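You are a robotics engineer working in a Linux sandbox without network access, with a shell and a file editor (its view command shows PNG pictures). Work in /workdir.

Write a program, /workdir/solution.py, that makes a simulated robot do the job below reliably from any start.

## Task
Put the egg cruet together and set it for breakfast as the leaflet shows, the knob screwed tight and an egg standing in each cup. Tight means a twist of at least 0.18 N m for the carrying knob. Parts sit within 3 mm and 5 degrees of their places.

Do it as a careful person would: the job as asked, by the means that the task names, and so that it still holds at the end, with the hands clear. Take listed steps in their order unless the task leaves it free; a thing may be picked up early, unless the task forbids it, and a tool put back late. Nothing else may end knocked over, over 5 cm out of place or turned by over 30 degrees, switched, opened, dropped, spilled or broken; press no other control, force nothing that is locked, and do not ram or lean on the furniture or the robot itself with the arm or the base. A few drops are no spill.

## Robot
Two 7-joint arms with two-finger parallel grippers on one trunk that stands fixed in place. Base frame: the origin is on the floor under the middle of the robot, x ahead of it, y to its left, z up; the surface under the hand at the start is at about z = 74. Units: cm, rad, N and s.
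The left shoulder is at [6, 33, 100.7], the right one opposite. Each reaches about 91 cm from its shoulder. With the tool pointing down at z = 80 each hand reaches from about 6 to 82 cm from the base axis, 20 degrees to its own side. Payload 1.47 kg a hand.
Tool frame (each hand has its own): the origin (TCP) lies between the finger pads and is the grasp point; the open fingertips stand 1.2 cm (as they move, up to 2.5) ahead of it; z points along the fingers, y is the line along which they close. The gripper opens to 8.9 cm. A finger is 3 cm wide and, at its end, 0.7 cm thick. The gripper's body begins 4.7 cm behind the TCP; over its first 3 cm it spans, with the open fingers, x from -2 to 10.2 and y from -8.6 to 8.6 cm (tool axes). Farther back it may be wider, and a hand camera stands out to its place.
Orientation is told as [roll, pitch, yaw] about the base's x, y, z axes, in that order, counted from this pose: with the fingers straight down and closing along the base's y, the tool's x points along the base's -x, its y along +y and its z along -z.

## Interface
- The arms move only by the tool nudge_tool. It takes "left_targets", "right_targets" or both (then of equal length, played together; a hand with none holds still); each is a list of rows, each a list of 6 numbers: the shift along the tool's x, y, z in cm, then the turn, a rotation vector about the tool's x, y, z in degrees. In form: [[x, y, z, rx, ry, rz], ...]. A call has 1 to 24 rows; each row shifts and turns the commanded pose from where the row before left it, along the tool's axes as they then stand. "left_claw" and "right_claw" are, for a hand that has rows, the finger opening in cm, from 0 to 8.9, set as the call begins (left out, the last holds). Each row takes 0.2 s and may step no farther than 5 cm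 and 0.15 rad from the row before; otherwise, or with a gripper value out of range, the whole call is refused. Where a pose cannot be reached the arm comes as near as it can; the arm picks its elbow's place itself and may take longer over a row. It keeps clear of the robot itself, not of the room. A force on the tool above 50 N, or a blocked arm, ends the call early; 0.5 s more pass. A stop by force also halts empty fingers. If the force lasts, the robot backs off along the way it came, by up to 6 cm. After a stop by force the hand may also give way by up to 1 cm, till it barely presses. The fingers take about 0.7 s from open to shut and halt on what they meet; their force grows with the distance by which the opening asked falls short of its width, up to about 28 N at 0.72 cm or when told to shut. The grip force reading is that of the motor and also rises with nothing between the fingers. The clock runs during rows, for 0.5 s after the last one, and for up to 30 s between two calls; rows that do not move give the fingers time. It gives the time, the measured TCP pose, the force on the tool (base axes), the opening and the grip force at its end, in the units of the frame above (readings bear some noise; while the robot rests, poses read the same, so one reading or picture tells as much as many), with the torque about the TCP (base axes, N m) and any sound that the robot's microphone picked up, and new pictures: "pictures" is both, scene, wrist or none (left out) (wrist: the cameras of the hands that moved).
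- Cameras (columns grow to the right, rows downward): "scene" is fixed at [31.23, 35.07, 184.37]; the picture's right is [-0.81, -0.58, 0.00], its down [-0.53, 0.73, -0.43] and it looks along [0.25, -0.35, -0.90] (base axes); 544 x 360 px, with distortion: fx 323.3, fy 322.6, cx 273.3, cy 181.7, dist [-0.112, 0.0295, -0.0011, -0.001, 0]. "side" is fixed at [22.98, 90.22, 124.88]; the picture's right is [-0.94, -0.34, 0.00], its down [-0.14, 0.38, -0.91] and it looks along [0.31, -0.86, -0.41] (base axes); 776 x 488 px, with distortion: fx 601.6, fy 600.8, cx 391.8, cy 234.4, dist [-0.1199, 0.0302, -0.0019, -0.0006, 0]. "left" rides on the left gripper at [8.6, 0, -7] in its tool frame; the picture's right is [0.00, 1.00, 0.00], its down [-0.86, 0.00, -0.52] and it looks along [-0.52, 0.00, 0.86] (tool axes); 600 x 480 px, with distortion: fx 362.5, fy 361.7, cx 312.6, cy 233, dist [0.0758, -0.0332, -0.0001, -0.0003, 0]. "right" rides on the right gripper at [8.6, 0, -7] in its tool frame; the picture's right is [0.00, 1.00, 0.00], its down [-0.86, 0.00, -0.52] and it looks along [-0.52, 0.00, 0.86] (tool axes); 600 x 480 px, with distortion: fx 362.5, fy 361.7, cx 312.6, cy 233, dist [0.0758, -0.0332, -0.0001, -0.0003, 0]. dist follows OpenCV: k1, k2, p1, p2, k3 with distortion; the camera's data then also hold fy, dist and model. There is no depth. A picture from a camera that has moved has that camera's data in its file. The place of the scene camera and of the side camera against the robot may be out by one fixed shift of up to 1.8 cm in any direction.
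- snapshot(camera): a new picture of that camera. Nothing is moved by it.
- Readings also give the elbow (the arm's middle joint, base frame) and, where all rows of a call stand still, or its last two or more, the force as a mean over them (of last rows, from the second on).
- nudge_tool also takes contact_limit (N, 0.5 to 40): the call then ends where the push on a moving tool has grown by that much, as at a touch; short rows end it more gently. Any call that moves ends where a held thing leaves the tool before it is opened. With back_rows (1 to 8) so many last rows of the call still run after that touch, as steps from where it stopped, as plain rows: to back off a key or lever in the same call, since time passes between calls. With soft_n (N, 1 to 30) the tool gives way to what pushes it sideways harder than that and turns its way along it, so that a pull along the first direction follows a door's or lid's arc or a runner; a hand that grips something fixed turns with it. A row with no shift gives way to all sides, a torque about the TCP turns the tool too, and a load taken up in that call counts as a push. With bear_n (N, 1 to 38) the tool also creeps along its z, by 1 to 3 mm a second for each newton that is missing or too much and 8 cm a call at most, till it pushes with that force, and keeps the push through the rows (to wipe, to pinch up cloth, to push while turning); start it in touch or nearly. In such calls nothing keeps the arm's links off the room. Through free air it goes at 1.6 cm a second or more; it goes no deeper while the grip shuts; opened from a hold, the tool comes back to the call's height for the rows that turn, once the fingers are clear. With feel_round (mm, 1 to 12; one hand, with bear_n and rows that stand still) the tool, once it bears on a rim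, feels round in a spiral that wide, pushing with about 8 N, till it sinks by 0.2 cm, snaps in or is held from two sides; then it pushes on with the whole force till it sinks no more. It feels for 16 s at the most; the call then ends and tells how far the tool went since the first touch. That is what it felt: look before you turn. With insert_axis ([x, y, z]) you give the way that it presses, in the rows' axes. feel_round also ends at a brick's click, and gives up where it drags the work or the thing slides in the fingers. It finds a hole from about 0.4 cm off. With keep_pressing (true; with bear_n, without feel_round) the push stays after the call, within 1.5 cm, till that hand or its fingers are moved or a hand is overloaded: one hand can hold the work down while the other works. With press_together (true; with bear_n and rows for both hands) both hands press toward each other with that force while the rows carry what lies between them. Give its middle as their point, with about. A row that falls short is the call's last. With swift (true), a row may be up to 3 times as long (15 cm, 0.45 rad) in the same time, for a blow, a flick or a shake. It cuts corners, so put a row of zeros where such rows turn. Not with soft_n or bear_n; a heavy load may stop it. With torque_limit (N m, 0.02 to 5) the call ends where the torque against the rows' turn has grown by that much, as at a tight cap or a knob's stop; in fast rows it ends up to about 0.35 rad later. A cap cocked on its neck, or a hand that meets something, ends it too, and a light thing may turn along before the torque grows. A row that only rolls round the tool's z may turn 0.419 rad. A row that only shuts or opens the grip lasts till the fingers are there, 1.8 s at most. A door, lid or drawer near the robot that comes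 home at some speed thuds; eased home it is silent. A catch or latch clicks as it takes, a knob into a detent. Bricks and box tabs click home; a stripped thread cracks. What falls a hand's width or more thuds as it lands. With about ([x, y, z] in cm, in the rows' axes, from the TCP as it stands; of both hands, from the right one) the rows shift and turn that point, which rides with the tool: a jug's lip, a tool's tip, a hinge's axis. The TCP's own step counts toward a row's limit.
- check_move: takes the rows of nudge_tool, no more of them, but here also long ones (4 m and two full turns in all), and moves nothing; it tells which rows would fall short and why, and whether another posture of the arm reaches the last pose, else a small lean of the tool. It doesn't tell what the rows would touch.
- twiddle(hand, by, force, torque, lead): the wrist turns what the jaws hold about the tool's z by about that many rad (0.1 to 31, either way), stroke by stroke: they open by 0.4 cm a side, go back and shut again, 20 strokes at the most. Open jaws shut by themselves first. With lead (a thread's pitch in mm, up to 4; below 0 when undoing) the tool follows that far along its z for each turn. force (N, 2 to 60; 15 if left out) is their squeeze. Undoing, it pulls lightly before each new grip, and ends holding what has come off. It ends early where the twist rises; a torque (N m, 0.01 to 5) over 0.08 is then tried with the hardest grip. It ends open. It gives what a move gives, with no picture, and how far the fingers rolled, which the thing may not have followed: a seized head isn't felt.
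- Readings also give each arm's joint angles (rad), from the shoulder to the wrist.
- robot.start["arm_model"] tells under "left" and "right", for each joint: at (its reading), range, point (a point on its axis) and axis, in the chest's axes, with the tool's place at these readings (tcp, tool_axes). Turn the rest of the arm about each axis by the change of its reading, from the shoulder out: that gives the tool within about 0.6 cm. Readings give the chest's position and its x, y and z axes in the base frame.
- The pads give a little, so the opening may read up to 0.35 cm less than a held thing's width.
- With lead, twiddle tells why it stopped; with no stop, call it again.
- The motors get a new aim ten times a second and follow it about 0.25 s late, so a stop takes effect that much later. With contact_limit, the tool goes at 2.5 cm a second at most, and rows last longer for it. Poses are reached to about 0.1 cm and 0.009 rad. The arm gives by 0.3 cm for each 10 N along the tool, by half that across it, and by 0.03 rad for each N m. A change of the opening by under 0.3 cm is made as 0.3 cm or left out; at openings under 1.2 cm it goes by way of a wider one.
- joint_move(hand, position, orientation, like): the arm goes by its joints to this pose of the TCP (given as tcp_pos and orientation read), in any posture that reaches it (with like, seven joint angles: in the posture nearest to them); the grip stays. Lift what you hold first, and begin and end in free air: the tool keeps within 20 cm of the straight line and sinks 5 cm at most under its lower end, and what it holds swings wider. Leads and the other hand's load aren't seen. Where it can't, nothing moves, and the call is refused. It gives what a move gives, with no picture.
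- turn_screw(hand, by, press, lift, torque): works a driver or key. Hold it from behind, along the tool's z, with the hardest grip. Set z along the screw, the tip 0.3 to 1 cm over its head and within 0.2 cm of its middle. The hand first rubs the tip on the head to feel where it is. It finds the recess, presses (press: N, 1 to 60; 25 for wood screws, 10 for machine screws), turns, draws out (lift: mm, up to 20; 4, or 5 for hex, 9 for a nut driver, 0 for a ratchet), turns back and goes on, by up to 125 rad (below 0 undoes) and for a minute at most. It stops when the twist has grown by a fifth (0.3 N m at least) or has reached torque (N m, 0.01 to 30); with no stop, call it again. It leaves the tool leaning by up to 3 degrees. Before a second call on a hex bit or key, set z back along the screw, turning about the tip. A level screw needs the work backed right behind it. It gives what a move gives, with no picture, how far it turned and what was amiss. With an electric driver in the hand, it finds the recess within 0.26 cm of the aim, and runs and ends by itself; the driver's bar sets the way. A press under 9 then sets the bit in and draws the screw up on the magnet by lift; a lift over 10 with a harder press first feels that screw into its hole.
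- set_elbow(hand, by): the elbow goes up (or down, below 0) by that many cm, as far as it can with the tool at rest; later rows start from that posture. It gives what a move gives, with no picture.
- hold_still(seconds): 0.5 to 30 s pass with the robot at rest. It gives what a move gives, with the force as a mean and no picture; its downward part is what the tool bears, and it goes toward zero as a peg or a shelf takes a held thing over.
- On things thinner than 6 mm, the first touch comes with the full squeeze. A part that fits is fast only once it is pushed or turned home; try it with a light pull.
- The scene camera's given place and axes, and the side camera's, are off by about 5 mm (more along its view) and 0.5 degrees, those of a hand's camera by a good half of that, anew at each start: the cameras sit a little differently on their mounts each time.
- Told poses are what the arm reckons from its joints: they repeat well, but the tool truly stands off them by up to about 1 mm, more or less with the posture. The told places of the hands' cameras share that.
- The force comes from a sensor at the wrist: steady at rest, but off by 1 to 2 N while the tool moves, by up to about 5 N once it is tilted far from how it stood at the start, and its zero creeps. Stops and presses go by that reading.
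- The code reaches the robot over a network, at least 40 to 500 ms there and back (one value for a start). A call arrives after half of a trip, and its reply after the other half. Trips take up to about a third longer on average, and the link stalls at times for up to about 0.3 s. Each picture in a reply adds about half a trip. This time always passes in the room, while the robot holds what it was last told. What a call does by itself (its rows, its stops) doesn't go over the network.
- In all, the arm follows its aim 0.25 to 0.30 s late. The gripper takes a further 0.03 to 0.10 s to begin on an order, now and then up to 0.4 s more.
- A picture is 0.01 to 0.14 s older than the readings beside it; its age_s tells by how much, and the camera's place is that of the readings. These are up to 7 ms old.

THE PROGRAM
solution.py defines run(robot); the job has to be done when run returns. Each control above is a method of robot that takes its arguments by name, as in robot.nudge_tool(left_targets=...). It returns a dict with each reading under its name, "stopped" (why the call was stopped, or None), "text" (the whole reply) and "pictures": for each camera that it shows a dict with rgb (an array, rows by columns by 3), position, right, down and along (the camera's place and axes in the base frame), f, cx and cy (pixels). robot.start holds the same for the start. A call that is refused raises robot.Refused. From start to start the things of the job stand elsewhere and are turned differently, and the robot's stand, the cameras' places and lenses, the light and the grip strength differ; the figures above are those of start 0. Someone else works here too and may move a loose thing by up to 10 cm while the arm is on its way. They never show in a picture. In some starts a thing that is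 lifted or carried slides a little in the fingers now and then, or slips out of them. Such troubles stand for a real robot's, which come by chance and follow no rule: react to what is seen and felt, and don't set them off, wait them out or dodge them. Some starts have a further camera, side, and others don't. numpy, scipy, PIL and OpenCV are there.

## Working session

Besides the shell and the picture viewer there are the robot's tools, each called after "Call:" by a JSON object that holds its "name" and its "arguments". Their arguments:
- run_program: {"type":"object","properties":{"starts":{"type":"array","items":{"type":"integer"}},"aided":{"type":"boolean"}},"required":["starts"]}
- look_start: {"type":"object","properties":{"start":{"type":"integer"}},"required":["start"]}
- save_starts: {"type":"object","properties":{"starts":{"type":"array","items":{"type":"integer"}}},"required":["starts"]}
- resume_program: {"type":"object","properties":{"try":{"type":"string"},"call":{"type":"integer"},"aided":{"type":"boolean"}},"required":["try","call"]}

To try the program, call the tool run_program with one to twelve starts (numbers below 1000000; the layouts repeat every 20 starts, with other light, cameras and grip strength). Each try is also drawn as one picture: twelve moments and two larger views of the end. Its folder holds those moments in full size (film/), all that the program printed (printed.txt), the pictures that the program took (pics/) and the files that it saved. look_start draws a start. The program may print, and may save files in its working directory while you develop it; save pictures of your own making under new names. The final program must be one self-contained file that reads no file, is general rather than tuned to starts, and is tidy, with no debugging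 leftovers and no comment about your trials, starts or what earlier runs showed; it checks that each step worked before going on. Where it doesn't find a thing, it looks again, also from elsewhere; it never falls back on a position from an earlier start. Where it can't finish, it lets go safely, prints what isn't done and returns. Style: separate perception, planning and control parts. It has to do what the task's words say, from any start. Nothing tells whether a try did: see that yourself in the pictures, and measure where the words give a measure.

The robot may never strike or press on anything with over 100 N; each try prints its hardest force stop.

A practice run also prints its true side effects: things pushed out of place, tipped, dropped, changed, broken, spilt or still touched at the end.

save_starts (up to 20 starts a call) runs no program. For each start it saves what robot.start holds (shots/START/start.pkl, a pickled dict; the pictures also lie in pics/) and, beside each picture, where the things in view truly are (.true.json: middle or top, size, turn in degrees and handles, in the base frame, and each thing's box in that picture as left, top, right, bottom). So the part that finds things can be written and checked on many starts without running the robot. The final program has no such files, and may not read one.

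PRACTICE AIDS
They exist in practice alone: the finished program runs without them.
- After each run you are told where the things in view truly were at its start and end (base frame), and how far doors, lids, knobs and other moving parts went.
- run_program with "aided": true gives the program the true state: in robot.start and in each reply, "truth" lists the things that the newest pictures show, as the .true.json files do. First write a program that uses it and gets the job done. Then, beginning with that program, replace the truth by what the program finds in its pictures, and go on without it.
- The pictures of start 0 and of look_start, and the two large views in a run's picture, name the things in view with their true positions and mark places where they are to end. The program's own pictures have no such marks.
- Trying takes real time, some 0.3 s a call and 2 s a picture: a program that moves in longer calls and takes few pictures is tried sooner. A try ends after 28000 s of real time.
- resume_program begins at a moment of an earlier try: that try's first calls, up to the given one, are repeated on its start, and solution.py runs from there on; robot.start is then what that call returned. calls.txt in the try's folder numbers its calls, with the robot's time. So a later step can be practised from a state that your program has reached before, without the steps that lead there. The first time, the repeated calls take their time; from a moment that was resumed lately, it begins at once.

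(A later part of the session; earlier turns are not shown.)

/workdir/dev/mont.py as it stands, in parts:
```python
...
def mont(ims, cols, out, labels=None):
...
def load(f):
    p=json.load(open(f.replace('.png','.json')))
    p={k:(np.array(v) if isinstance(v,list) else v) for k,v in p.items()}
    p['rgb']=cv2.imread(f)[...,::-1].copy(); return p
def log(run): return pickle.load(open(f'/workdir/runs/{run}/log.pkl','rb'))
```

View /workdir/tmp/a.png

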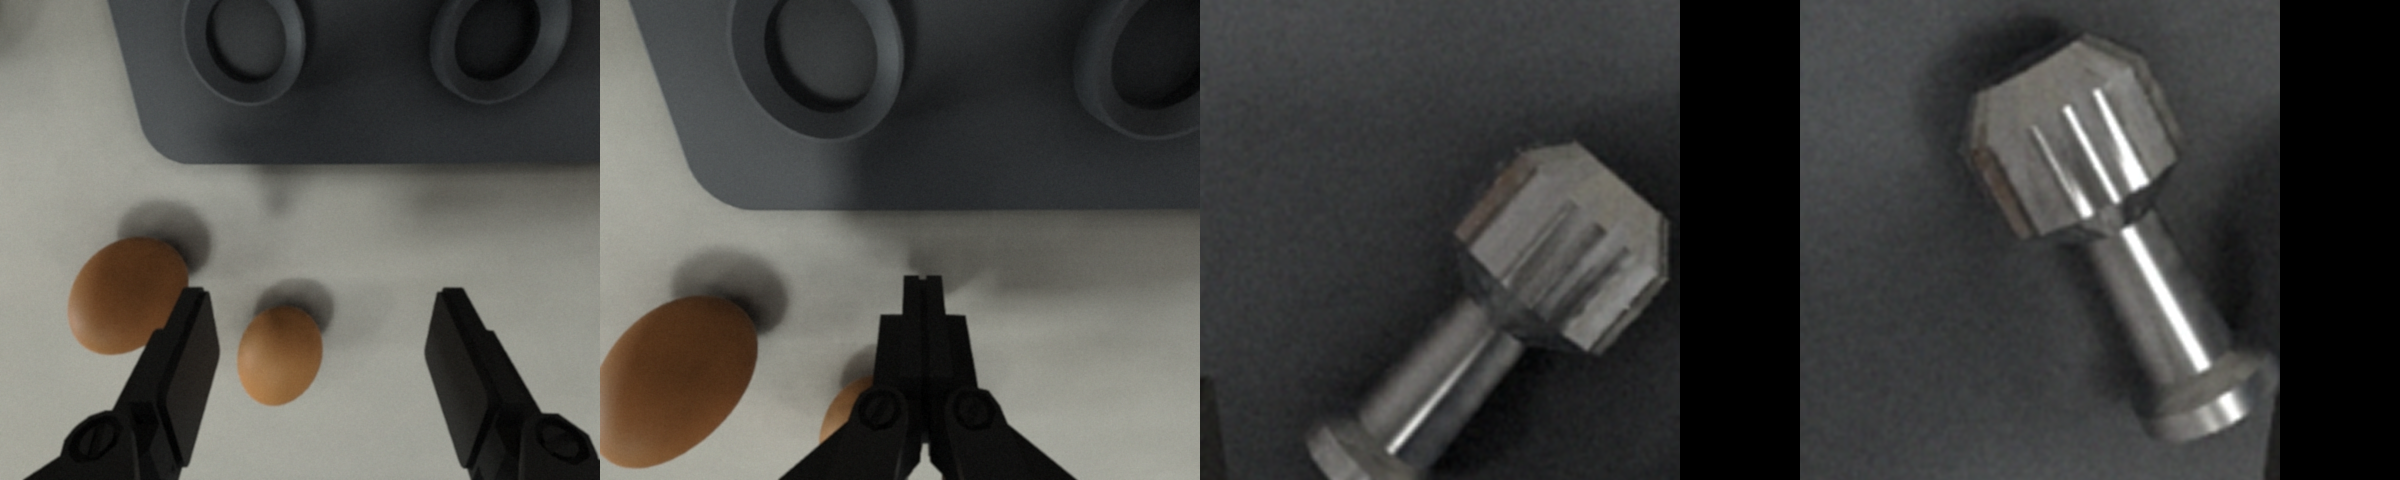

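```bash
cd /workdir; ls; ls dev runs; cat dev/xlib.py; cat dev/fitlib.py; cat dev/geo.py; cat dev/mont.py
```

```text
dev
pics
runs
shots
solution.py
start0
tmp
dev:
e2.py
e3.py
e4.py
fitlib.py
geo.py
mont.py
t1.py
t2.py
t3.py
t4.py
t5.py
xlib.py

runs:
002_start0
003_start2
004_start0
004_start10
004_start11
004_start2
005_start2
import numpy as np, pickle, os, time
from scipy.spatial.transform import Rotation as Rot
R0=np.diag([-1.,1.,-1.])
def rot(o): return Rot.from_euler('xyz',o).as_matrix()@R0
def rpy(r=0,p=0,y=0): return rot(np.radians([r,p,y]))
class Arm:
    def __init__(s,robot,h):
        s.r=robot;s.h=h;s.last=robot.start;s.sync()
    def sync(s):
        s.p=np.array(s.last[s.h+'_tcp_pos']);s.R=rot(s.last[s.h+'_orientation'])
    def rows(s,p,R,step=4.5,turn=0.14):
        p=np.array(p,float)
        rv=Rot.from_matrix(s.R.T@R).as_rotvec()
        n=int(max(1,np.ceil(np.linalg.norm(p-s.p)/step),np.ceil(np.linalg.norm(rv)/turn)))
        out=[];Rc=s.R
        for i in range(n):
            out.append([*(Rc.T@(p-s.p)/n),*np.degrees(rv/n)])
            Rc=Rc@Rot.from_rotvec(rv/n).as_matrix()
        return [[float(v) for v in r] for r in out]
    def go(s,p,R=None,claw=None,pic=None,step=4.5,**kw):
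        R=s.R if R is None else R
        rows=s.rows(p,R,step)
        for k in range(0,len(rows),24):
            a={s.h+'_targets':rows[k:k+24],**kw}
            if claw is not None: a[s.h+'_claw']=claw
            if pic and k+24>=len(rows): a['pictures']=pic
            s.last=s.r.nudge_tool(**a)
        s.p=np.array(p,float);s.R=R
        e=np.array(s.last[s.h+'_tcp_pos'])-s.p
        er=Rot.from_matrix(rot(s.last[s.h+'_orientation'])@R.T).as_rotvec()
        print(s.h,'go',np.round(p,2),'err',e.round(2),np.degrees(er).round(2),'stop',s.last['stopped'],'t',s.last['clock'],'w',s.last[s.h+'_gripper_width'],'F',s.last[s.h+'_force'])
        if s.last['stopped']: s.sync()
        return s.last
    def look(s,target,dist,R,claw=None):
        along=R@np.array([-0.5185,0,0.8551]); cam=np.array(target)-along*dist
        p=cam-R@np.array([8.6,0,-7])
        return s.go(p,R,claw=claw,pic='wrist')
def skew(a): return np.array([[0,-a[2],a[1]],[a[2],0,-a[0]],[-a[1],a[0],0]])
class Kin:
    def __init__(s,start,h):
        m=start['arm_model'][h]; s.at=np.array(m['at']); s.lim=np.array(m['range'])
        c=np.array(start['chest position']); A=np.array(start['chest axes']).T
        s.pt=np.array(m['point'])@A.T+c; s.ax=np.array(m['axis'])@A.T; s.ax/=np.linalg.norm(s.ax,axis=1)[:,None]
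        s.tcp=A@np.array(m['tcp'])+c; s.R=A@np.array(m['tool_axes']).T
        s.K=np.array([skew(a) for a in s.ax]); s.K2=s.K@s.K
    def fk(s,q):
        q=np.atleast_2d(q); n=len(q); R=np.tile(np.eye(3),(n,1,1)); t=np.zeros((n,3)); P=[];A=[];F=[]
        for j in range(7):
            P.append(R@s.pt[j]+t); A.append(R@s.ax[j]); d=(q[:,j]-s.at[j])[:,None,None]
            Rj=np.eye(3)+np.sin(d)*s.K[j]+(1-np.cos(d))*s.K2[j]
            R=R@Rj; t=P[-1]-R@s.pt[j]; F.append((R,t))
        return R@s.tcp+t,R@s.R,np.stack(P,1),np.stack(A,1),F
    def ik(s,p,R,q,it=60):
        q=np.array(q,float)[None].copy()
        for i in range(it):
            tp,tR,P,A,_=s.fk(q)
            e=np.concatenate([(p-tp)/25,Rot.from_matrix(R@tR.transpose(0,2,1)).as_rotvec()],1)
            J=np.concatenate([np.cross(A,tp[:,None]-P)/25,A],2).transpose(0,2,1)
            J=np.concatenate([J,np.array([[[0,0,.05,0,0,0,0]]])],1); e=np.concatenate([e,-.05*q[:,2:3]],1)
            dq=np.linalg.solve(J.transpose(0,2,1)@J+1e-3*np.eye(7),(J.transpose(0,2,1)@e[...,None]))[...,0]
            dq*=min(1,0.4/np.abs(dq).max()); q=np.clip(q+dq,s.lim[:,0]+.05,s.lim[:,1]-.05)
        return q[0],np.abs(e[0,:6]).max()
def ori(R): return [float(v) for v in Rot.from_matrix(R@R0).as_euler('xyz')]
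def tool(yaw,tilt=0):
    # yaw: direction (deg) in which the camera side (tool x) points; tilt>0: camera side up
    return (Rot.from_euler('z',yaw+180,degrees=True)*Rot.from_euler('y',tilt,degrees=True)).as_matrix()@R0
def jm(a,p,R,seed=None):
    if not hasattr(a,'k'): a.k=Kin(a.r.start,a.h)
    q,e=a.k.ik(np.array(p,float),R,seed if seed is not None else [0,0.2,0,1.6,0,1.2,0])
    t0=a.last['clock']
    try: a.last=a.r.joint_move(hand=a.h,position=[float(v) for v in p],orientation=ori(R),like=[float(v) for v in q])
    except a.r.Refused as x: print('REFUSED',x); return
    a.sync()
    print(a.h,'jm',np.round(p,1),'ik',q.round(2),round(e,4),'got',a.last[a.h+'_joint angles'],'err',(a.p-p).round(2),'elbow',a.last[a.h+'_elbow'],'t',a.last['clock'],a.last['stopped'])
    a.p=np.array(p,float);a.R=R
def st(a): print('   ',a.last[a.h+'_joint angles'],a.last[a.h+'_elbow'])
def campose(target,dist,yaw,tilt):
    R=tool(yaw,tilt); along=R@np.array([-0.5185,0,0.8551]); cam=np.array(target,float)-along*dist
    return cam-R@np.array([8.6,0,-7]),R
def seed(a,p,yaw):
    sh=np.array([6,33 if a.h=='left' else -33]); az=np.arctan2(p[1]-sh[1],p[0]-sh[0]); s=-1 if a.h=='left' else 1
    return [s*az,0.3,0,1.6,0,1.0,s*((az-np.radians(yaw)+np.pi)%(2*np.pi)-np.pi)]
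def view(a,target,dist,yaw,tilt,log,tag):
    p,R=campose(target,dist,yaw,tilt)
    if not hasattr(a,'k'): a.k=Kin(a.r.start,a.h)
    q,e=a.k.ik(p,R,seed(a,p,yaw))
    if e>0.002 or q[3]<0.35: print('skip',tag,q.round(2),e,file=LOG); return False
    try: a.last=a.r.joint_move(hand=a.h,position=[float(v) for v in p],orientation=ori(R),like=[float(v) for v in q])
    except a.r.Refused as x: print('REFUSED',tag,x); return False
    a.sync(); r=a.r.snapshot(camera=a.h); pic=r['pictures'][a.h]; pic['tag']=tag; pic['hand']=a.h; pic['read']={k:v for k,v in a.last.items() if k!='pictures'}; log.append(pic)
    if a.last['stopped'] or 'leant' in a.last['text']: print(tag,a.last['text'])
    print(tag,p.round(1),q.round(2),a.last[a.h+'_joint angles'],a.last[a.h+'_elbow'],a.last['clock'],file=LOG)
    return True
LOG=open('log.txt','w') if 'runs' in os.getcwd() else None
import numpy as np, cv2
from scipy.spatial.transform import Rotation
def unit(v):
    v=np.asarray(v,float); return v/np.maximum(np.linalg.norm(v,axis=-1,keepdims=True),1e-9)
class View:
    def __init__(s,pic,mount=None):
        s.pic=pic; s.told_p=np.array(pic['position'],float)
        A=np.column_stack([pic['right'],pic['down'],pic['along']]); s.told_R=Rotation.from_matrix(A).as_matrix()
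        s.f=np.array([pic['f'],pic['fy']]); s.c=np.array([pic['cx'],pic['cy']]); s.dist=np.array(pic['dist'],float)
        s.rgb=pic['rgb']; s.im=cv2.GaussianBlur(s.rgb.astype(np.float32),(0,0),0.8)
        s.mount(np.zeros(6) if mount is None else mount)
    def mount(s,m):
        s.p=s.told_p+s.told_R@m[:3]; s.R=s.told_R@Rotation.from_rotvec(m[3:]).as_matrix()
    def project(s,P):
        d=(P-s.p)@s.R; x=d[...,0]/d[...,2]; y=d[...,1]/d[...,2]; k1,k2,p1,p2,k3=s.dist; r2=x*x+y*y
        g=1+r2*(k1+r2*(k2+r2*k3))
        return np.stack([x*g+2*p1*x*y+p2*(r2+2*x*x),y*g+p1*(r2+2*y*y)+2*p2*x*y],-1)*s.f+s.c
    def sample(s,im,uv):
        uv=uv.astype(np.float32); return cv2.remap(im,uv[...,0],uv[...,1],cv2.INTER_LINEAR,borderMode=cv2.BORDER_REPLICATE)
    def edges(s,uv,n,reach,sign=0):
        t=np.arange(-reach-1,reach+1.01,0.5); prof=s.sample(s.im,uv[:,None]+t[None,:,None]*n[:,None])
        d=prof[:,2:]-prof[:,:-2]; t=t[1:-1]
        g=np.linalg.norm(d,axis=2)/1.73 if np.all(sign==0) else np.maximum(d.mean(2)*sign,0)
        pk=(g[:,1:-1]>=g[:,:-2])&(g[:,1:-1]>g[:,2:])
        sc=np.where(pk,g[:,1:-1]*np.exp(-0.5*(t[1:-1]/reach)**2),0); i=sc.argmax(1)+1; r=np.arange(len(uv))
        a,b,c=g[r,i-1],g[r,i],g[r,i+1]
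        off=t[i]+0.25*(a-c)/np.minimum(a-2*b+c,-1e-6)
        ok=(sc.max(1)>0)&(uv[:,0]>4)&(uv[:,0]<s.rgb.shape[1]-5)&(uv[:,1]>4)&(uv[:,1]<s.rgb.shape[0]-5)&(prof.mean(2).min(1)>0)
        return np.where(ok,off,0),np.where(ok,b,0),prof
def fit(views,outline,x,sig,reaches,step=1e-3,sign=0,x0=None,dark=None):
    x=np.array(x,float); x0=x.copy() if x0 is None else x0; sig=np.array(sig,float); free=np.nonzero(sig>0)[0]
    for reach in reaches:
        Js=[];rs=[];ws=[];ids=[]
        for k,v in enumerate(views):
            P,T,ok=outline(x,v); uv=v.project(P); t=unit(v.project(P+0.01*T)-uv); n=np.stack([t[:,1],-t[:,0]],1)
            off,g,prof=v.edges(uv,n,reach,sign)
            if dark: ok=ok&(prof.mean(2).max(1)>dark)
            J=np.zeros((len(P),len(free)))
            for a,j in enumerate(free):
                y=x.copy(); y[j]+=step; J[:,a]=((v.project(outline(y,v)[0])-uv)*n).sum(1)/step
            Js.append(J);rs.append(off);ws.append(ok*g*g/(g*g+16));ids.append(np.full(len(P),k))
        J=np.concatenate(Js);r=np.concatenate(rs);w=np.concatenate(ws); d=np.zeros(len(free))
        for it in range(6):
            e=r-J@d; c=max(0.5,reach*0.6**(it+1)); W=w/(1+(e/c)**2)**2/4
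            H=J.T@(J*W[:,None])+np.diag(1/sig[free]**2); d=np.linalg.solve(H,J.T@(W*r)+(x0-x)[free]/sig[free]**2)
        x[free]+=d
    return x,dict(e=r-J@d,w=w,ids=np.concatenate(ids),H=H)
def draw(v,P,ok=None,K=1,im=None,col=(255,0,0)):
    im=cv2.resize(v.rgb,None,fx=K,fy=K,interpolation=cv2.INTER_CUBIC) if im is None else im
    uv=(v.project(P)+0.5)*K-0.5
    for i,p in enumerate(uv):
        if (ok is None or ok[i]) and 0<=p[0]<im.shape[1]-1 and 0<=p[1]<im.shape[0]-1: im[int(round(p[1])),int(round(p[0]))]=col
    return im
import numpy as np, cv2
def proj(p, P):
    P=np.asarray(P,float); d=P-np.asarray(p['position'])
    x=d@np.asarray(p['right']); y=d@np.asarray(p['down']); z=d@np.asarray(p['along'])
    x=x/z;y=y/z; k1,k2,p1,p2,k3=p['dist']; r2=x*x+y*y
    s=1+k1*r2+k2*r2**2+k3*r2**3
    xd=x*s+2*p1*x*y+p2*(r2+2*x*x); yd=y*s+p1*(r2+2*y*y)+2*p2*x*y
    return np.stack([p['f']*xd+p['cx'],p['fy']*yd+p['cy']],-1)
def ray(p,uv):
    uv=np.asarray(uv,float); sh=uv.shape
    K=np.array([[p['f'],0,p['cx']],[0,p['fy'],p['cy']],[0,0,1]])
    n=cv2.undistortPoints(uv.reshape(-1,1,2),K,np.asarray(p['dist'],float)).reshape(-1,2)
    d=n[:,:1]*np.asarray(p['right'])+n[:,1:]*np.asarray(p['down'])+np.asarray(p['along'])
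    return (d/np.linalg.norm(d,axis=1,keepdims=True)).reshape(sh[:-1]+(3,))
def hit(p,uv,z):
    d=ray(p,uv); o=np.asarray(p['position']); t=(z-o[2])/d[...,2]
    return o+d*t[...,None]
def crop3d(p,c,r,out=240):
    uv=proj(p,c); dist=(np.asarray(c)-p['position'])@p['along']; R=r*p['f']/dist
    M=np.array([[R*2/out,0,uv[0]-R],[0,R*2/out,uv[1]-R]])
    return cv2.warpAffine(p['rgb'],M,(out,out),flags=cv2.INTER_CUBIC|cv2.WARP_INVERSE_MAP)
def ortho(p,x0,x1,y0,y1,z,res):
    xs=np.arange(x1,x0,-res); ys=np.arange(y1,y0,-res)
    X,Y=np.meshgrid(xs,ys,indexing='ij'); P=np.dstack([X,Y,np.full_like(X,z)])
    uv=proj(p,P).astype(np.float32)
    d=P-p['position']; zz=d@p['along']; r=np.hypot(d@p['right'],d@p['down'])/np.maximum(zz,1e-6)
    uv[(zz<1)|(r>1.25)]=-10
    return cv2.remap(p['rgb'],uv[...,0],uv[...,1],cv2.INTER_LINEAR)
def grid(im,x1,y1,res,step=10):
    im=im.copy();h,w=im.shape[:2]
    for x in np.arange(np.floor(x1/step)*step,x1-h*res,-step):
        r=int(round((x1-x)/res)); im[r,::4]=(255,255,0); cv2.putText(im,'%g'%x,(0,r),0,0.35,(255,255,0),1)
    for y in np.arange(np.floor(y1/step)*step,y1-w*res,-step):
        c=int(round((y1-y)/res)); im[::4,c]=(255,255,0); cv2.putText(im,'%g'%y,(c,h-3),0,0.35,(255,255,0),1)
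    return im
def plane(p,o,u,v,ur,vr,res,step=1):
    us=np.arange(ur[0],ur[1],res); vs=np.arange(vr[1],vr[0],-res)
    V,U=np.meshgrid(vs,us,indexing='ij'); P=np.asarray(o)+U[...,None]*np.asarray(u)+V[...,None]*np.asarray(v)
    uv=proj(p,P).astype(np.float32)
    im=cv2.remap(p['rgb'],uv[...,0],uv[...,1],cv2.INTER_CUBIC)
    if step:
        for a in np.arange(np.ceil(ur[0]/step)*step,ur[1],step):
            c=int(round((a-ur[0])/res))
            if c<im.shape[1]: im[::5,c]=(255,0,0) if abs(a)<1e-6 else (0,255,255); cv2.putText(im,'%g'%a,(c+1,im.shape[0]-3),0,0.35,(255,0,0),1)
        for a in np.arange(np.ceil(vr[0]/step)*step,vr[1],step):
            r=int(round((vr[1]-a)/res))
            if r<im.shape[0]: im[r,::5]=(255,0,0) if abs(a)<1e-6 else (0,255,255); cv2.putText(im,'%g'%a,(1,r-1),0,0.35,(255,0,0),1)
    return im
import sys, pickle, numpy as np, cv2, os
def mont(ims, cols, out, labels=None):
    h=max(i.shape[0] for i in ims); w=max(i.shape[1] for i in ims)
    rows=(len(ims)+cols-1)//cols
    M=np.zeros((rows*h,cols*w,3),np.uint8)
    for k,i in enumerate(ims):
        i=i.copy()
        if i.ndim==2: i=np.dstack([i]*3)
        if labels: cv2.putText(i,str(labels[k]),(5,20),cv2.FONT_HERSHEY_SIMPLEX,0.6,(255,255,0),2)
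        M[(k//cols)*h:(k//cols)*h+i.shape[0],(k%cols)*w:(k%cols)*w+i.shape[1]]=i
    cv2.imwrite(out,M[...,::-1])
def start(s): return pickle.load(open(f'/workdir/shots/{s}/start.pkl','rb'))
import json,glob
def truth(s):
    out=[]
    for f in sorted(glob.glob(f'/workdir/shots/{s}/pics/*.true.json')):
        for t in json.load(open(f))['things']:
            if not any(o['name']==t['name'] and o['centre']==t['centre'] for o in out): out.append(t)
    return out
def load(f):
    p=json.load(open(f.replace('.png','.json')))
    p={k:(np.array(v) if isinstance(v,list) else v) for k,v in p.items()}
    p['rgb']=cv2.imread(f)[...,::-1].copy(); return p
def log(run): return pickle.load(open(f'/workdir/runs/{run}/log.pkl','rb'))
```

```bash
cd /workdir; cat dev/e4.py; cat dev/t3.py | head -120; cat shots/0/pics/*scene.true.json | head -60
```

```text
import builtins
def run(robot):
    global print
    L=Arm(robot,'left');R=Arm(robot,'right'); log=[]
    print=lambda *a,**k: builtins.print(*a,file=LOG)
    def J(a,p,yaw,tilt): jm(a,p,tool(yaw,tilt),seed(a,p,yaw))
    def snap(a,tag,other=None):
        pic=robot.snapshot(camera=a.h)['pictures'][a.h]; pic['tag']=tag; pic['hand']=a.h; pic['read']={k:v for k,v in (other or a).last.items() if k!='pictures'}; log.append(pic)
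    def grip(a,w):
        a.last=robot.nudge_tool(**{a.h+'_targets':[[0]*6],a.h+'_claw':w}); print('grip',w,a.last[a.h+'_gripper_width'],a.last[a.h+'_grip_force'],a.last[a.h+'_force'],a.last['clock'])
    def show(a,b,tag,p,yaw,w,lift=0,under=False):
        s=1 if a.h=='left' else -1
        J(a,[p[0],p[1],97],yaw,0); a.go([p[0],p[1],p[2]+4],claw=w); snap(a,tag+'_pre'); a.go(p,step=2); grip(a,0)
        snap(a,tag+'_held0'); a.go([p[0],p[1],p[2]+4],step=1.5); a.go([p[0],p[1],97+lift])
        J(a,[48,s*8,100+lift],90,0); snap(a,tag+'_held'); snap(b,tag+'_a',a)
        a.go(a.p,tool(0,0)); snap(b,tag+'_b',a)
        if under:
            J(a,[48,s*7,99],-s*90,60); snap(b,tag+'_c',a)
        J(a,[p[0],p[1],97+lift],yaw,0); a.go([p[0],p[1],p[2]+3]); a.go([p[0],p[1],p[2]+.1],step=1); grip(a,w); a.go([p[0],p[1],97])
    J(R,[50,-25,103],0,0); J(L,[50,25,103],0,0)
    p,Rr=campose([48,8,96.5],19,-90,-57); J(R,p,-90,-57)
    show(L,R,'col',[52.2,20.8,81.0],90,5,under=True)
    show(L,R,'cup',[52.8,34.5,80.2],0,7,under=True)
    show(L,R,'bar',[72.4,32.3,77.6],-49,5)
    view(L,[68,18,76],17,0,31,log,'knob1'); L.go(L.p+[0,0,8]); view(L,[68,18,76],18,60,10,log,'knob2'); L.go(L.p+[0,0,8]); view(L,[68,18,76],18,-70,25,log,'knob3'); L.go(L.p+[0,0,8])
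    J(L,[50,25,103],0,0); J(R,[50,-25,103],0,0)
    p,Rr=campose([48,-8,96.5],19,90,-57); J(L,p,90,-57)
    show(R,L,'egg',[44.7,-24.4,78.2],0,7)
    show(R,L,'pep',[64.1,-19.3,81.2],0,5,under=True)
    show(R,L,'spoon',[68.9,-29.5,84.0],0,2.5,lift=2)
    pickle.dump(log,open('log.pkl','wb')); LOG.close()
from mont import *; from fitlib import *
from scipy.optimize import least_squares
np.set_printoptions(suppress=True,linewidth=200,precision=3)
exec(open('t2.py').read().split('def outline')[0].split('precision=3)')[1])
sh=np.array([4.8,3.675,1.785,9.18,1.53,3.26,5.92,0.5])
def ol(x,v):
    P,T=holes(sh); R=Rotation.from_rotvec(x[3:6]).as_matrix(); return P@R.T+x[:3],T@R.T,np.ones(len(P),bool)
B={'004_start2':(58.4,-2.6),'004_start0':(63.3,2.6),'004_start10':(58.5,12.5),'004_start11':(58.5,7.6)}
D={}
for run,b in B.items():
    V=[View(p) for p in log(run) if p['tag'][0]=='c']; D[run]=[]
    for v in V:
        gx,gy=[cv2.GaussianBlur(cv2.Sobel(v.im.mean(2),cv2.CV_32F,*d),(0,0),1.5) for d in ((1,0),(0,1))]
        P,T=holes(sh); N=np.c_[T[:,1],-T[:,0],T[:,2]]
        C=np.array([[b[0]+a,b[1]+c,75.7] for a in np.arange(-1.5,1.5,.1) for c in np.arange(-1.5,1.5,.1)])
        Q=C[:,None]+P[::2]; uv=v.project(Q); n=unit(v.project(Q+.01*N[::2])-uv)
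        s=np.tanh((v.sample(gx,uv)*n[...,0]+v.sample(gy,uv)*n[...,1])/20).mean(1)
        x,inf=fit([v],ol,np.r_[C[s.argmax()],0,0,0],[1,1,1,.03,.03,.03],(5,3,2,2),sign=-1,dark=35)
        P,T,_=ol(x,v); uv=v.project(P); t=unit(v.project(P+.01*T)-uv); n=np.c_[t[:,1],-t[:,0]]
        off,g,_=v.edges(uv,n,2,-1); D[run].append((v,uv+n*off[:,None],n,(g*g/(g*g+16))*(np.abs(off)<1)))
def gn(F,x):
    x=x.copy()
    for it in range(8):
        r=F(x); J=np.array([(F(x+1e-4*e)-r)/1e-4 for e in np.eye(len(x))]).T; w=np.ones(len(r)) if it<3 else 1/(1+(r/.4)**2)
        x-=np.linalg.solve(J.T@(J*w[:,None]),J.T@(w*r))
    return x
def res(x,run,shape,mode):
    out=[]
    P,T=holes(shape); R=Rotation.from_euler('z',x[3]).as_matrix(); P=P@R.T+x[:3]
    for v,uv,n,w in D[run]:
        h=v.pic['hand']=='right'; v.mount(x[4+6*h:10+6*h]); u=v.project(P)
        if mode: u=(u-v.c)*(1+x[16+h])+v.c
        out.append(((u-uv)*n).sum(1)*np.sqrt(w))
    return np.concatenate(out)
for mode in (0,1):
  for run,b in B.items():
    x0=np.r_[b,75.7,0,np.zeros(14),sh]
    F=lambda x:np.r_[res(x[:18],run,x[18:],mode),x[16:18]*.1]; x=gn(F,x0); r=lambda:0; r.fun=F(x)
    print(run,x[:4],x[18:],'rms',np.sqrt(np.mean(r.fun**2)).round(3),'\n  L',x[4:7],np.degrees(x[7:10]),'R',x[10:13],np.degrees(x[13:16]),x[16:18])
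    if mode==0:
      E=[]
      for v,uv,n,w in D[run]:
        P,T=holes(x[18:]); R=Rotation.from_euler('z',x[3]).as_matrix(); P=P@R.T+x[:3]
        E.append(least_squares(lambda d:((v.project(P+d)-uv)*n).sum(1)*np.sqrt(w),np.zeros(3)).x)
      print((np.array(E).T*10).round(2))
{"time_s": 0.0, "things": [{"name": "wooden column", "centre": [42.5, 23.5, 76.4], "size": [2.4, 2.4, 4.9], "yaw": 20.0, "tilt": 0, "foot_top_z": [74.0, 78.9], "box": [257, 274, 265, 285]}, {"name": "spoon bar", "centre": [76.3, 34.1, 75.4], "size": [14.2, 2.6, 1.0], "yaw": -91.0, "tilt": 0, "foot_top_z": [74.9, 75.9], "box": [149, 231, 181, 265]}, {"name": "egg cup", "centre": [60.5, 43.8, 77.1], "size": [4.9, 4.9, 4.4], "yaw": 67.0, "tilt": 0, "foot_top_z": [74.9, 79.4], "box": [169, 289, 186, 305]}, {"name": "boiled egg", "centre": [51.4, -15.0, 76.8], "size": [4.3, 4.3, 5.7], "yaw": 69.0, "tilt": 0, "foot_top_z": [74.0, 79.7]}, {"name": "egg cup", "centre": [66.2, 29.8, 77.1], "size": [4.9, 4.9, 4.4], "yaw": 142.0, "tilt": 0, "foot_top_z": [74.9, 79.3], "box": [185, 244, 200, 259]}, {"name": "boiled egg", "centre": [48.1, -34.1, 76.8], "size": [4.3, 4.3, 5.7], "yaw": 81.0, "tilt": 0, "foot_top_z": [74.0, 79.7], "box": [330, 144, 342, 153]}, {"name": "egg cup", "centre": [67.4, 39.3, 77.1], "size": [4.9, 4.9, 4.4], "yaw": -91.0, "tilt": 0, "foot_top_z": [74.9, 79.3], "box": [163, 266, 179, 280]}, {"name": "boiled egg", "centre": [65.9, -16.0, 77.9], "size": [4.3, 4.3, 5.7], "yaw": -90.0, "tilt": 0, "foot_top_z": [75.1, 80.7], "box": [267, 151, 278, 158]}, {"name": "egg cup", "centre": [56.7, 19.5, 77.1], "size": [4.9, 4.9, 4.4], "yaw": 77.0, "tilt": 0, "foot_top_z": [74.9, 79.3], "box": [227, 237, 241, 252]}, {"name": "boiled egg", "centre": [74.2, -44.5, 76.2], "size": [4.3, 4.3, 5.7], "yaw":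 63.0, "tilt": 89, "foot_top_z": [73.1, 79.3], "box": [290, 97, 301, 109]}, {"name": "egg spoon", "centre": [74.4, -14.5, 80.7], "size": [2.1, 0.7, 11.7], "yaw": -90.0, "tilt": 0, "foot_top_z": [74.9, 86.6], "box": [250, 135, 254, 150]}, {"name": "egg spoon", "centre": [74.4, -19.0, 80.7], "size": [2.1, 0.7, 11.7], "yaw": -90.0, "tilt": 0, "foot_top_z": [74.9, 86.6], "box": [257, 127, 261, 142]}, {"name": "egg spoon", "centre": [74.4, -23.5, 80.7], "size": [2.1, 0.7, 11.7], "yaw": -90.0, "tilt": 0, "foot_top_z": [74.9, 86.6], "box": [264, 119, 268, 134]}, {"name": "egg spoon", "centre": [74.4, -28.0, 80.7], "size": [2.1, 0.7, 11.7], "yaw": -90.0, "tilt": 0, "foot_top_z": [74.9, 86.6], "box": [272, 112, 275, 127]}, {"name": "salt pot", "centre": [68.1, -34.3, 77.7], "size": [2.9, 2.9, 5.6], "yaw": -20.0, "tilt": 0, "foot_top_z": [74.9, 80.5], "box": [290, 117, 298, 129]}, {"name": "pepper pot", "centre": [62.3, -23.5, 77.7], "size": [2.9, 2.9, 5.6], "yaw": 13.0, "tilt": 0, "foot_top_z": [74.9, 80.5], "box": [288, 142, 296, 155]}]}
```

View /workdir/start0/pics/000_scene.png

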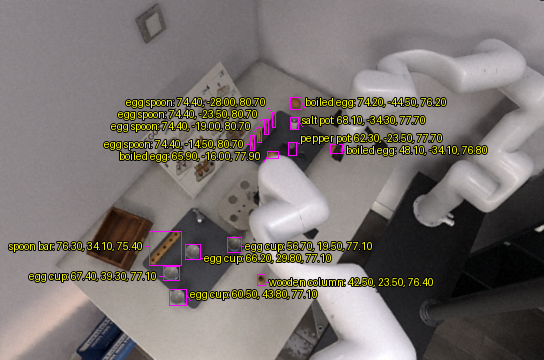

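View /workdir/start0/pics/000_side.png

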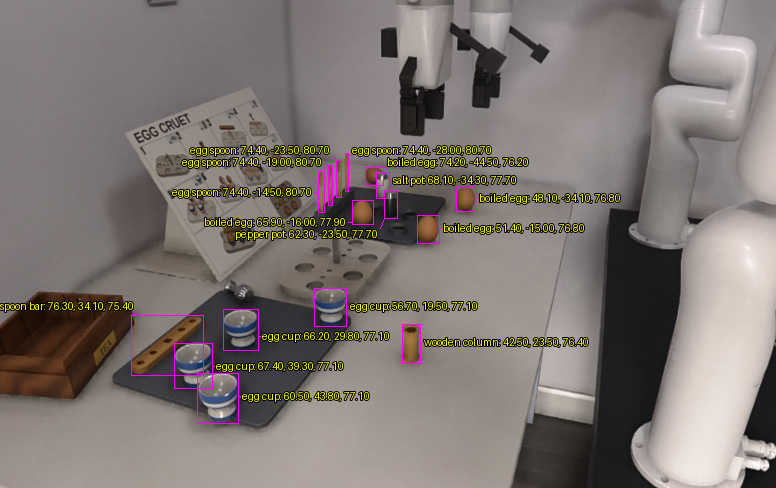

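```bash
cd /workdir/dev; python -c "
from mont import *
L=log('005_start2')
print([p['tag'] for p in L])
ims=[p['rgb'] for p in L if p['tag'] in ('knob1','knob2','knob3','col_pre','col_held','cup_held','bar_held','pep_held','spoon_held')]
mont(ims,3,'/workdir/tmp/m.png')
"; ls /workdir/runs/002_start0/pics
```

```text
['col_pre', 'col_held0', 'col_held', 'col_a', 'col_b', 'col_c', 'cup_pre', 'cup_held0', 'cup_held', 'cup_a', 'cup_b', 'cup_c', 'bar_pre', 'bar_held0', 'bar_held', 'bar_a', 'bar_b', 'knob1', 'knob2', 'knob3', 'egg_pre', 'egg_held0', 'egg_held', 'egg_a', 'egg_b', 'pep_pre', 'pep_held0', 'pep_held', 'pep_a', 'pep_b', 'pep_c', 'spoon_pre', 'spoon_held0', 'spoon_held', 'spoon_a', 'spoon_b']
000_left.json
000_left.png
000_right.json
000_right.png
000_scene.json
000_scene.png
000_side.json
000_side.png
002_left.json
002_left.png
003_left.json
003_left.png
005_left.json
005_left.png
006_left.json
006_left.png
009_left.json
009_left.png
010_left.json
010_left.png
013_left.json
013_left.png
014_left.json
014_left.png
016_left.json
016_left.png
018_left.json
018_left.png
021_right.json
021_right.png
022_right.json
022_right.png
```

View /workdir/tmp/m.png

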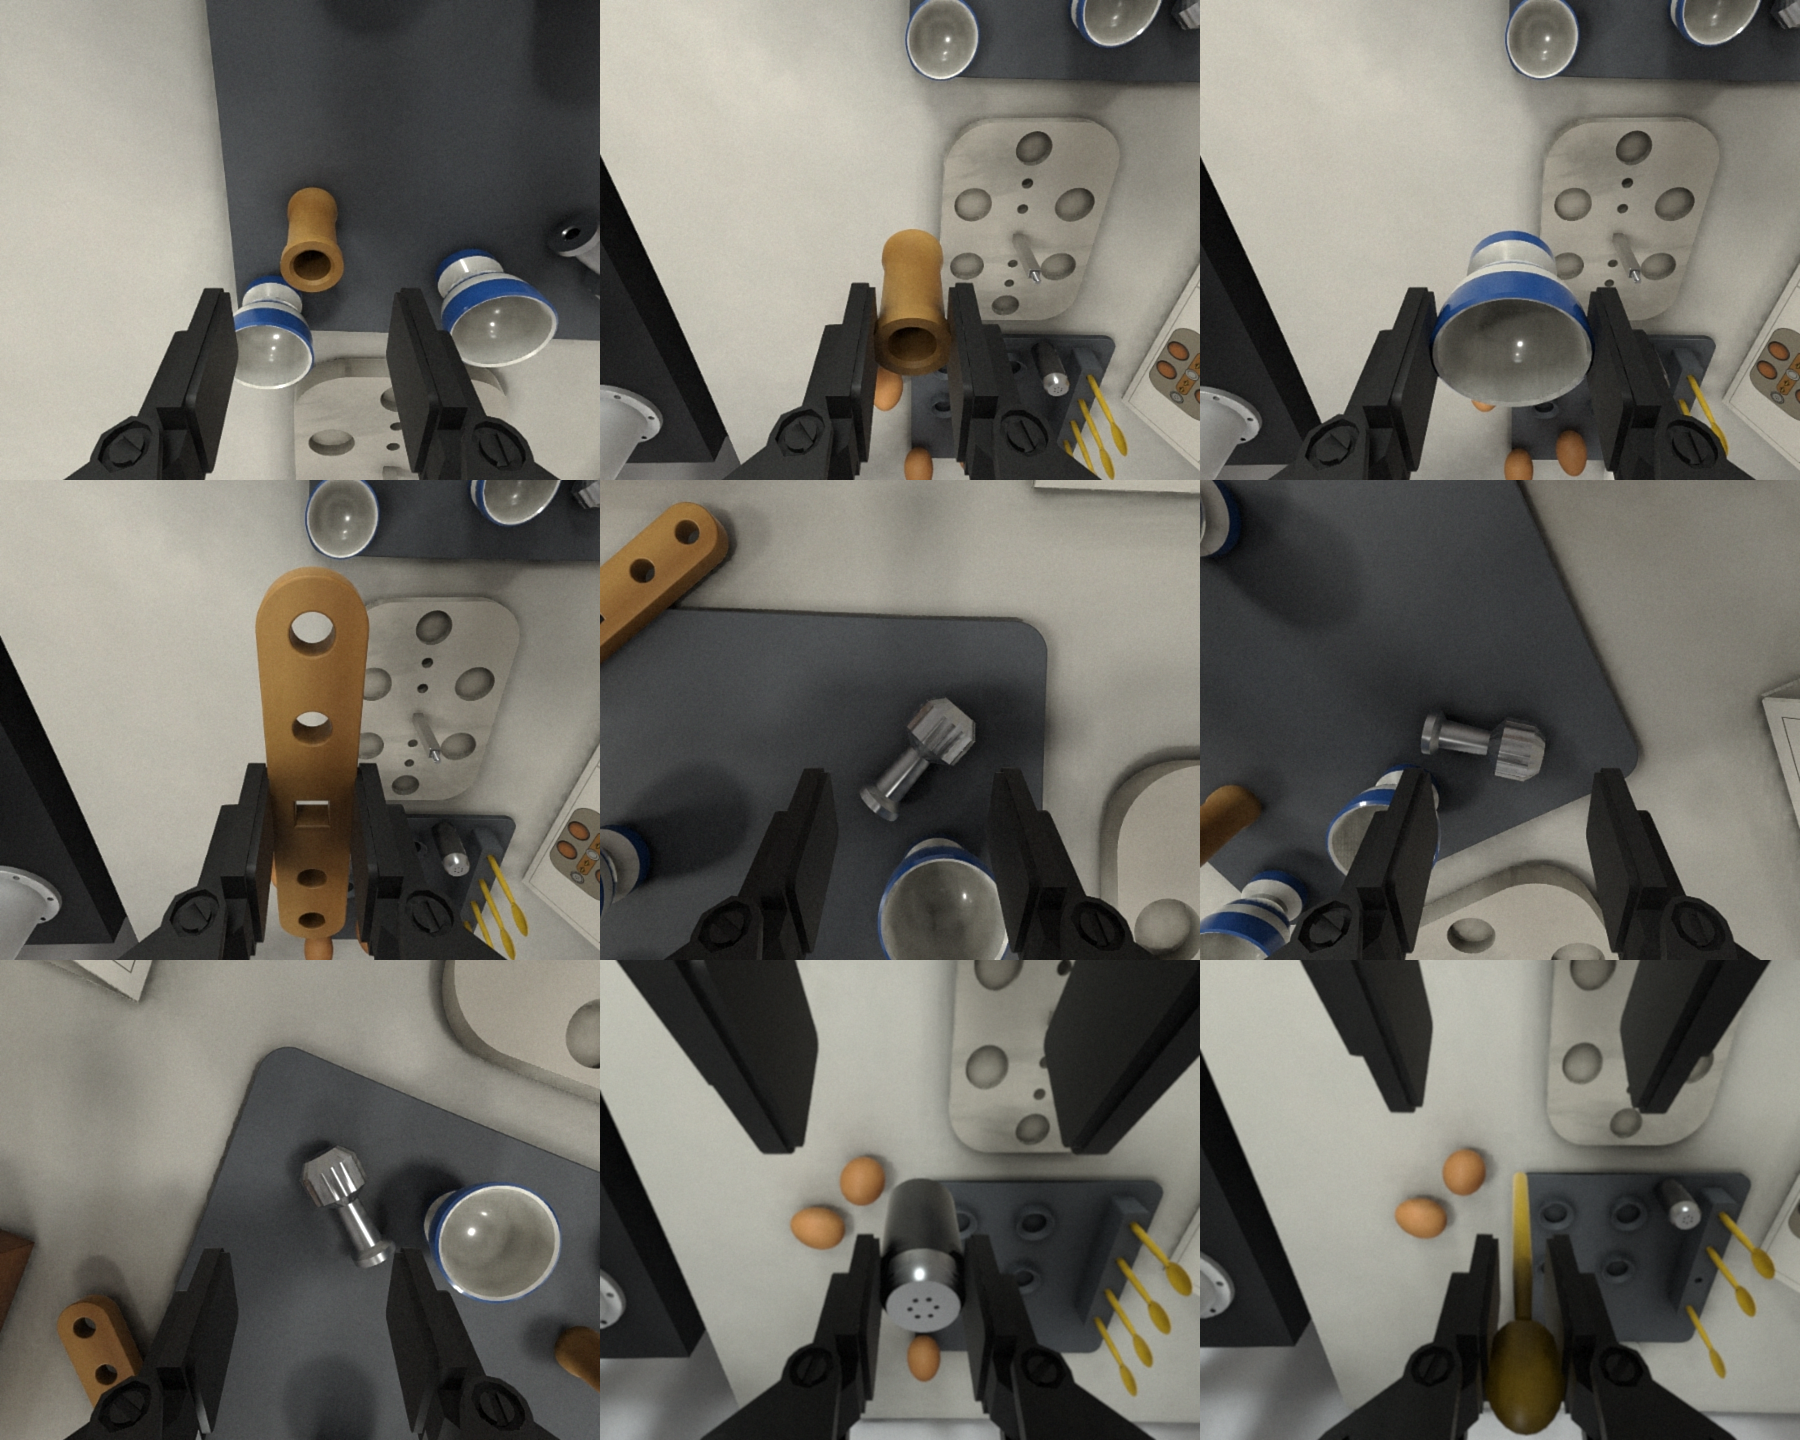

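```bash
cd /workdir/dev; python -c "
from mont import *
ims=[load('/workdir/runs/002_start0/pics/%03d_left.png'%i)['rgb'] for i in (2,3,5,6,9,10)]
mont(ims,3,'/workdir/tmp/m2.png')
"
```

```text
(no output)
```

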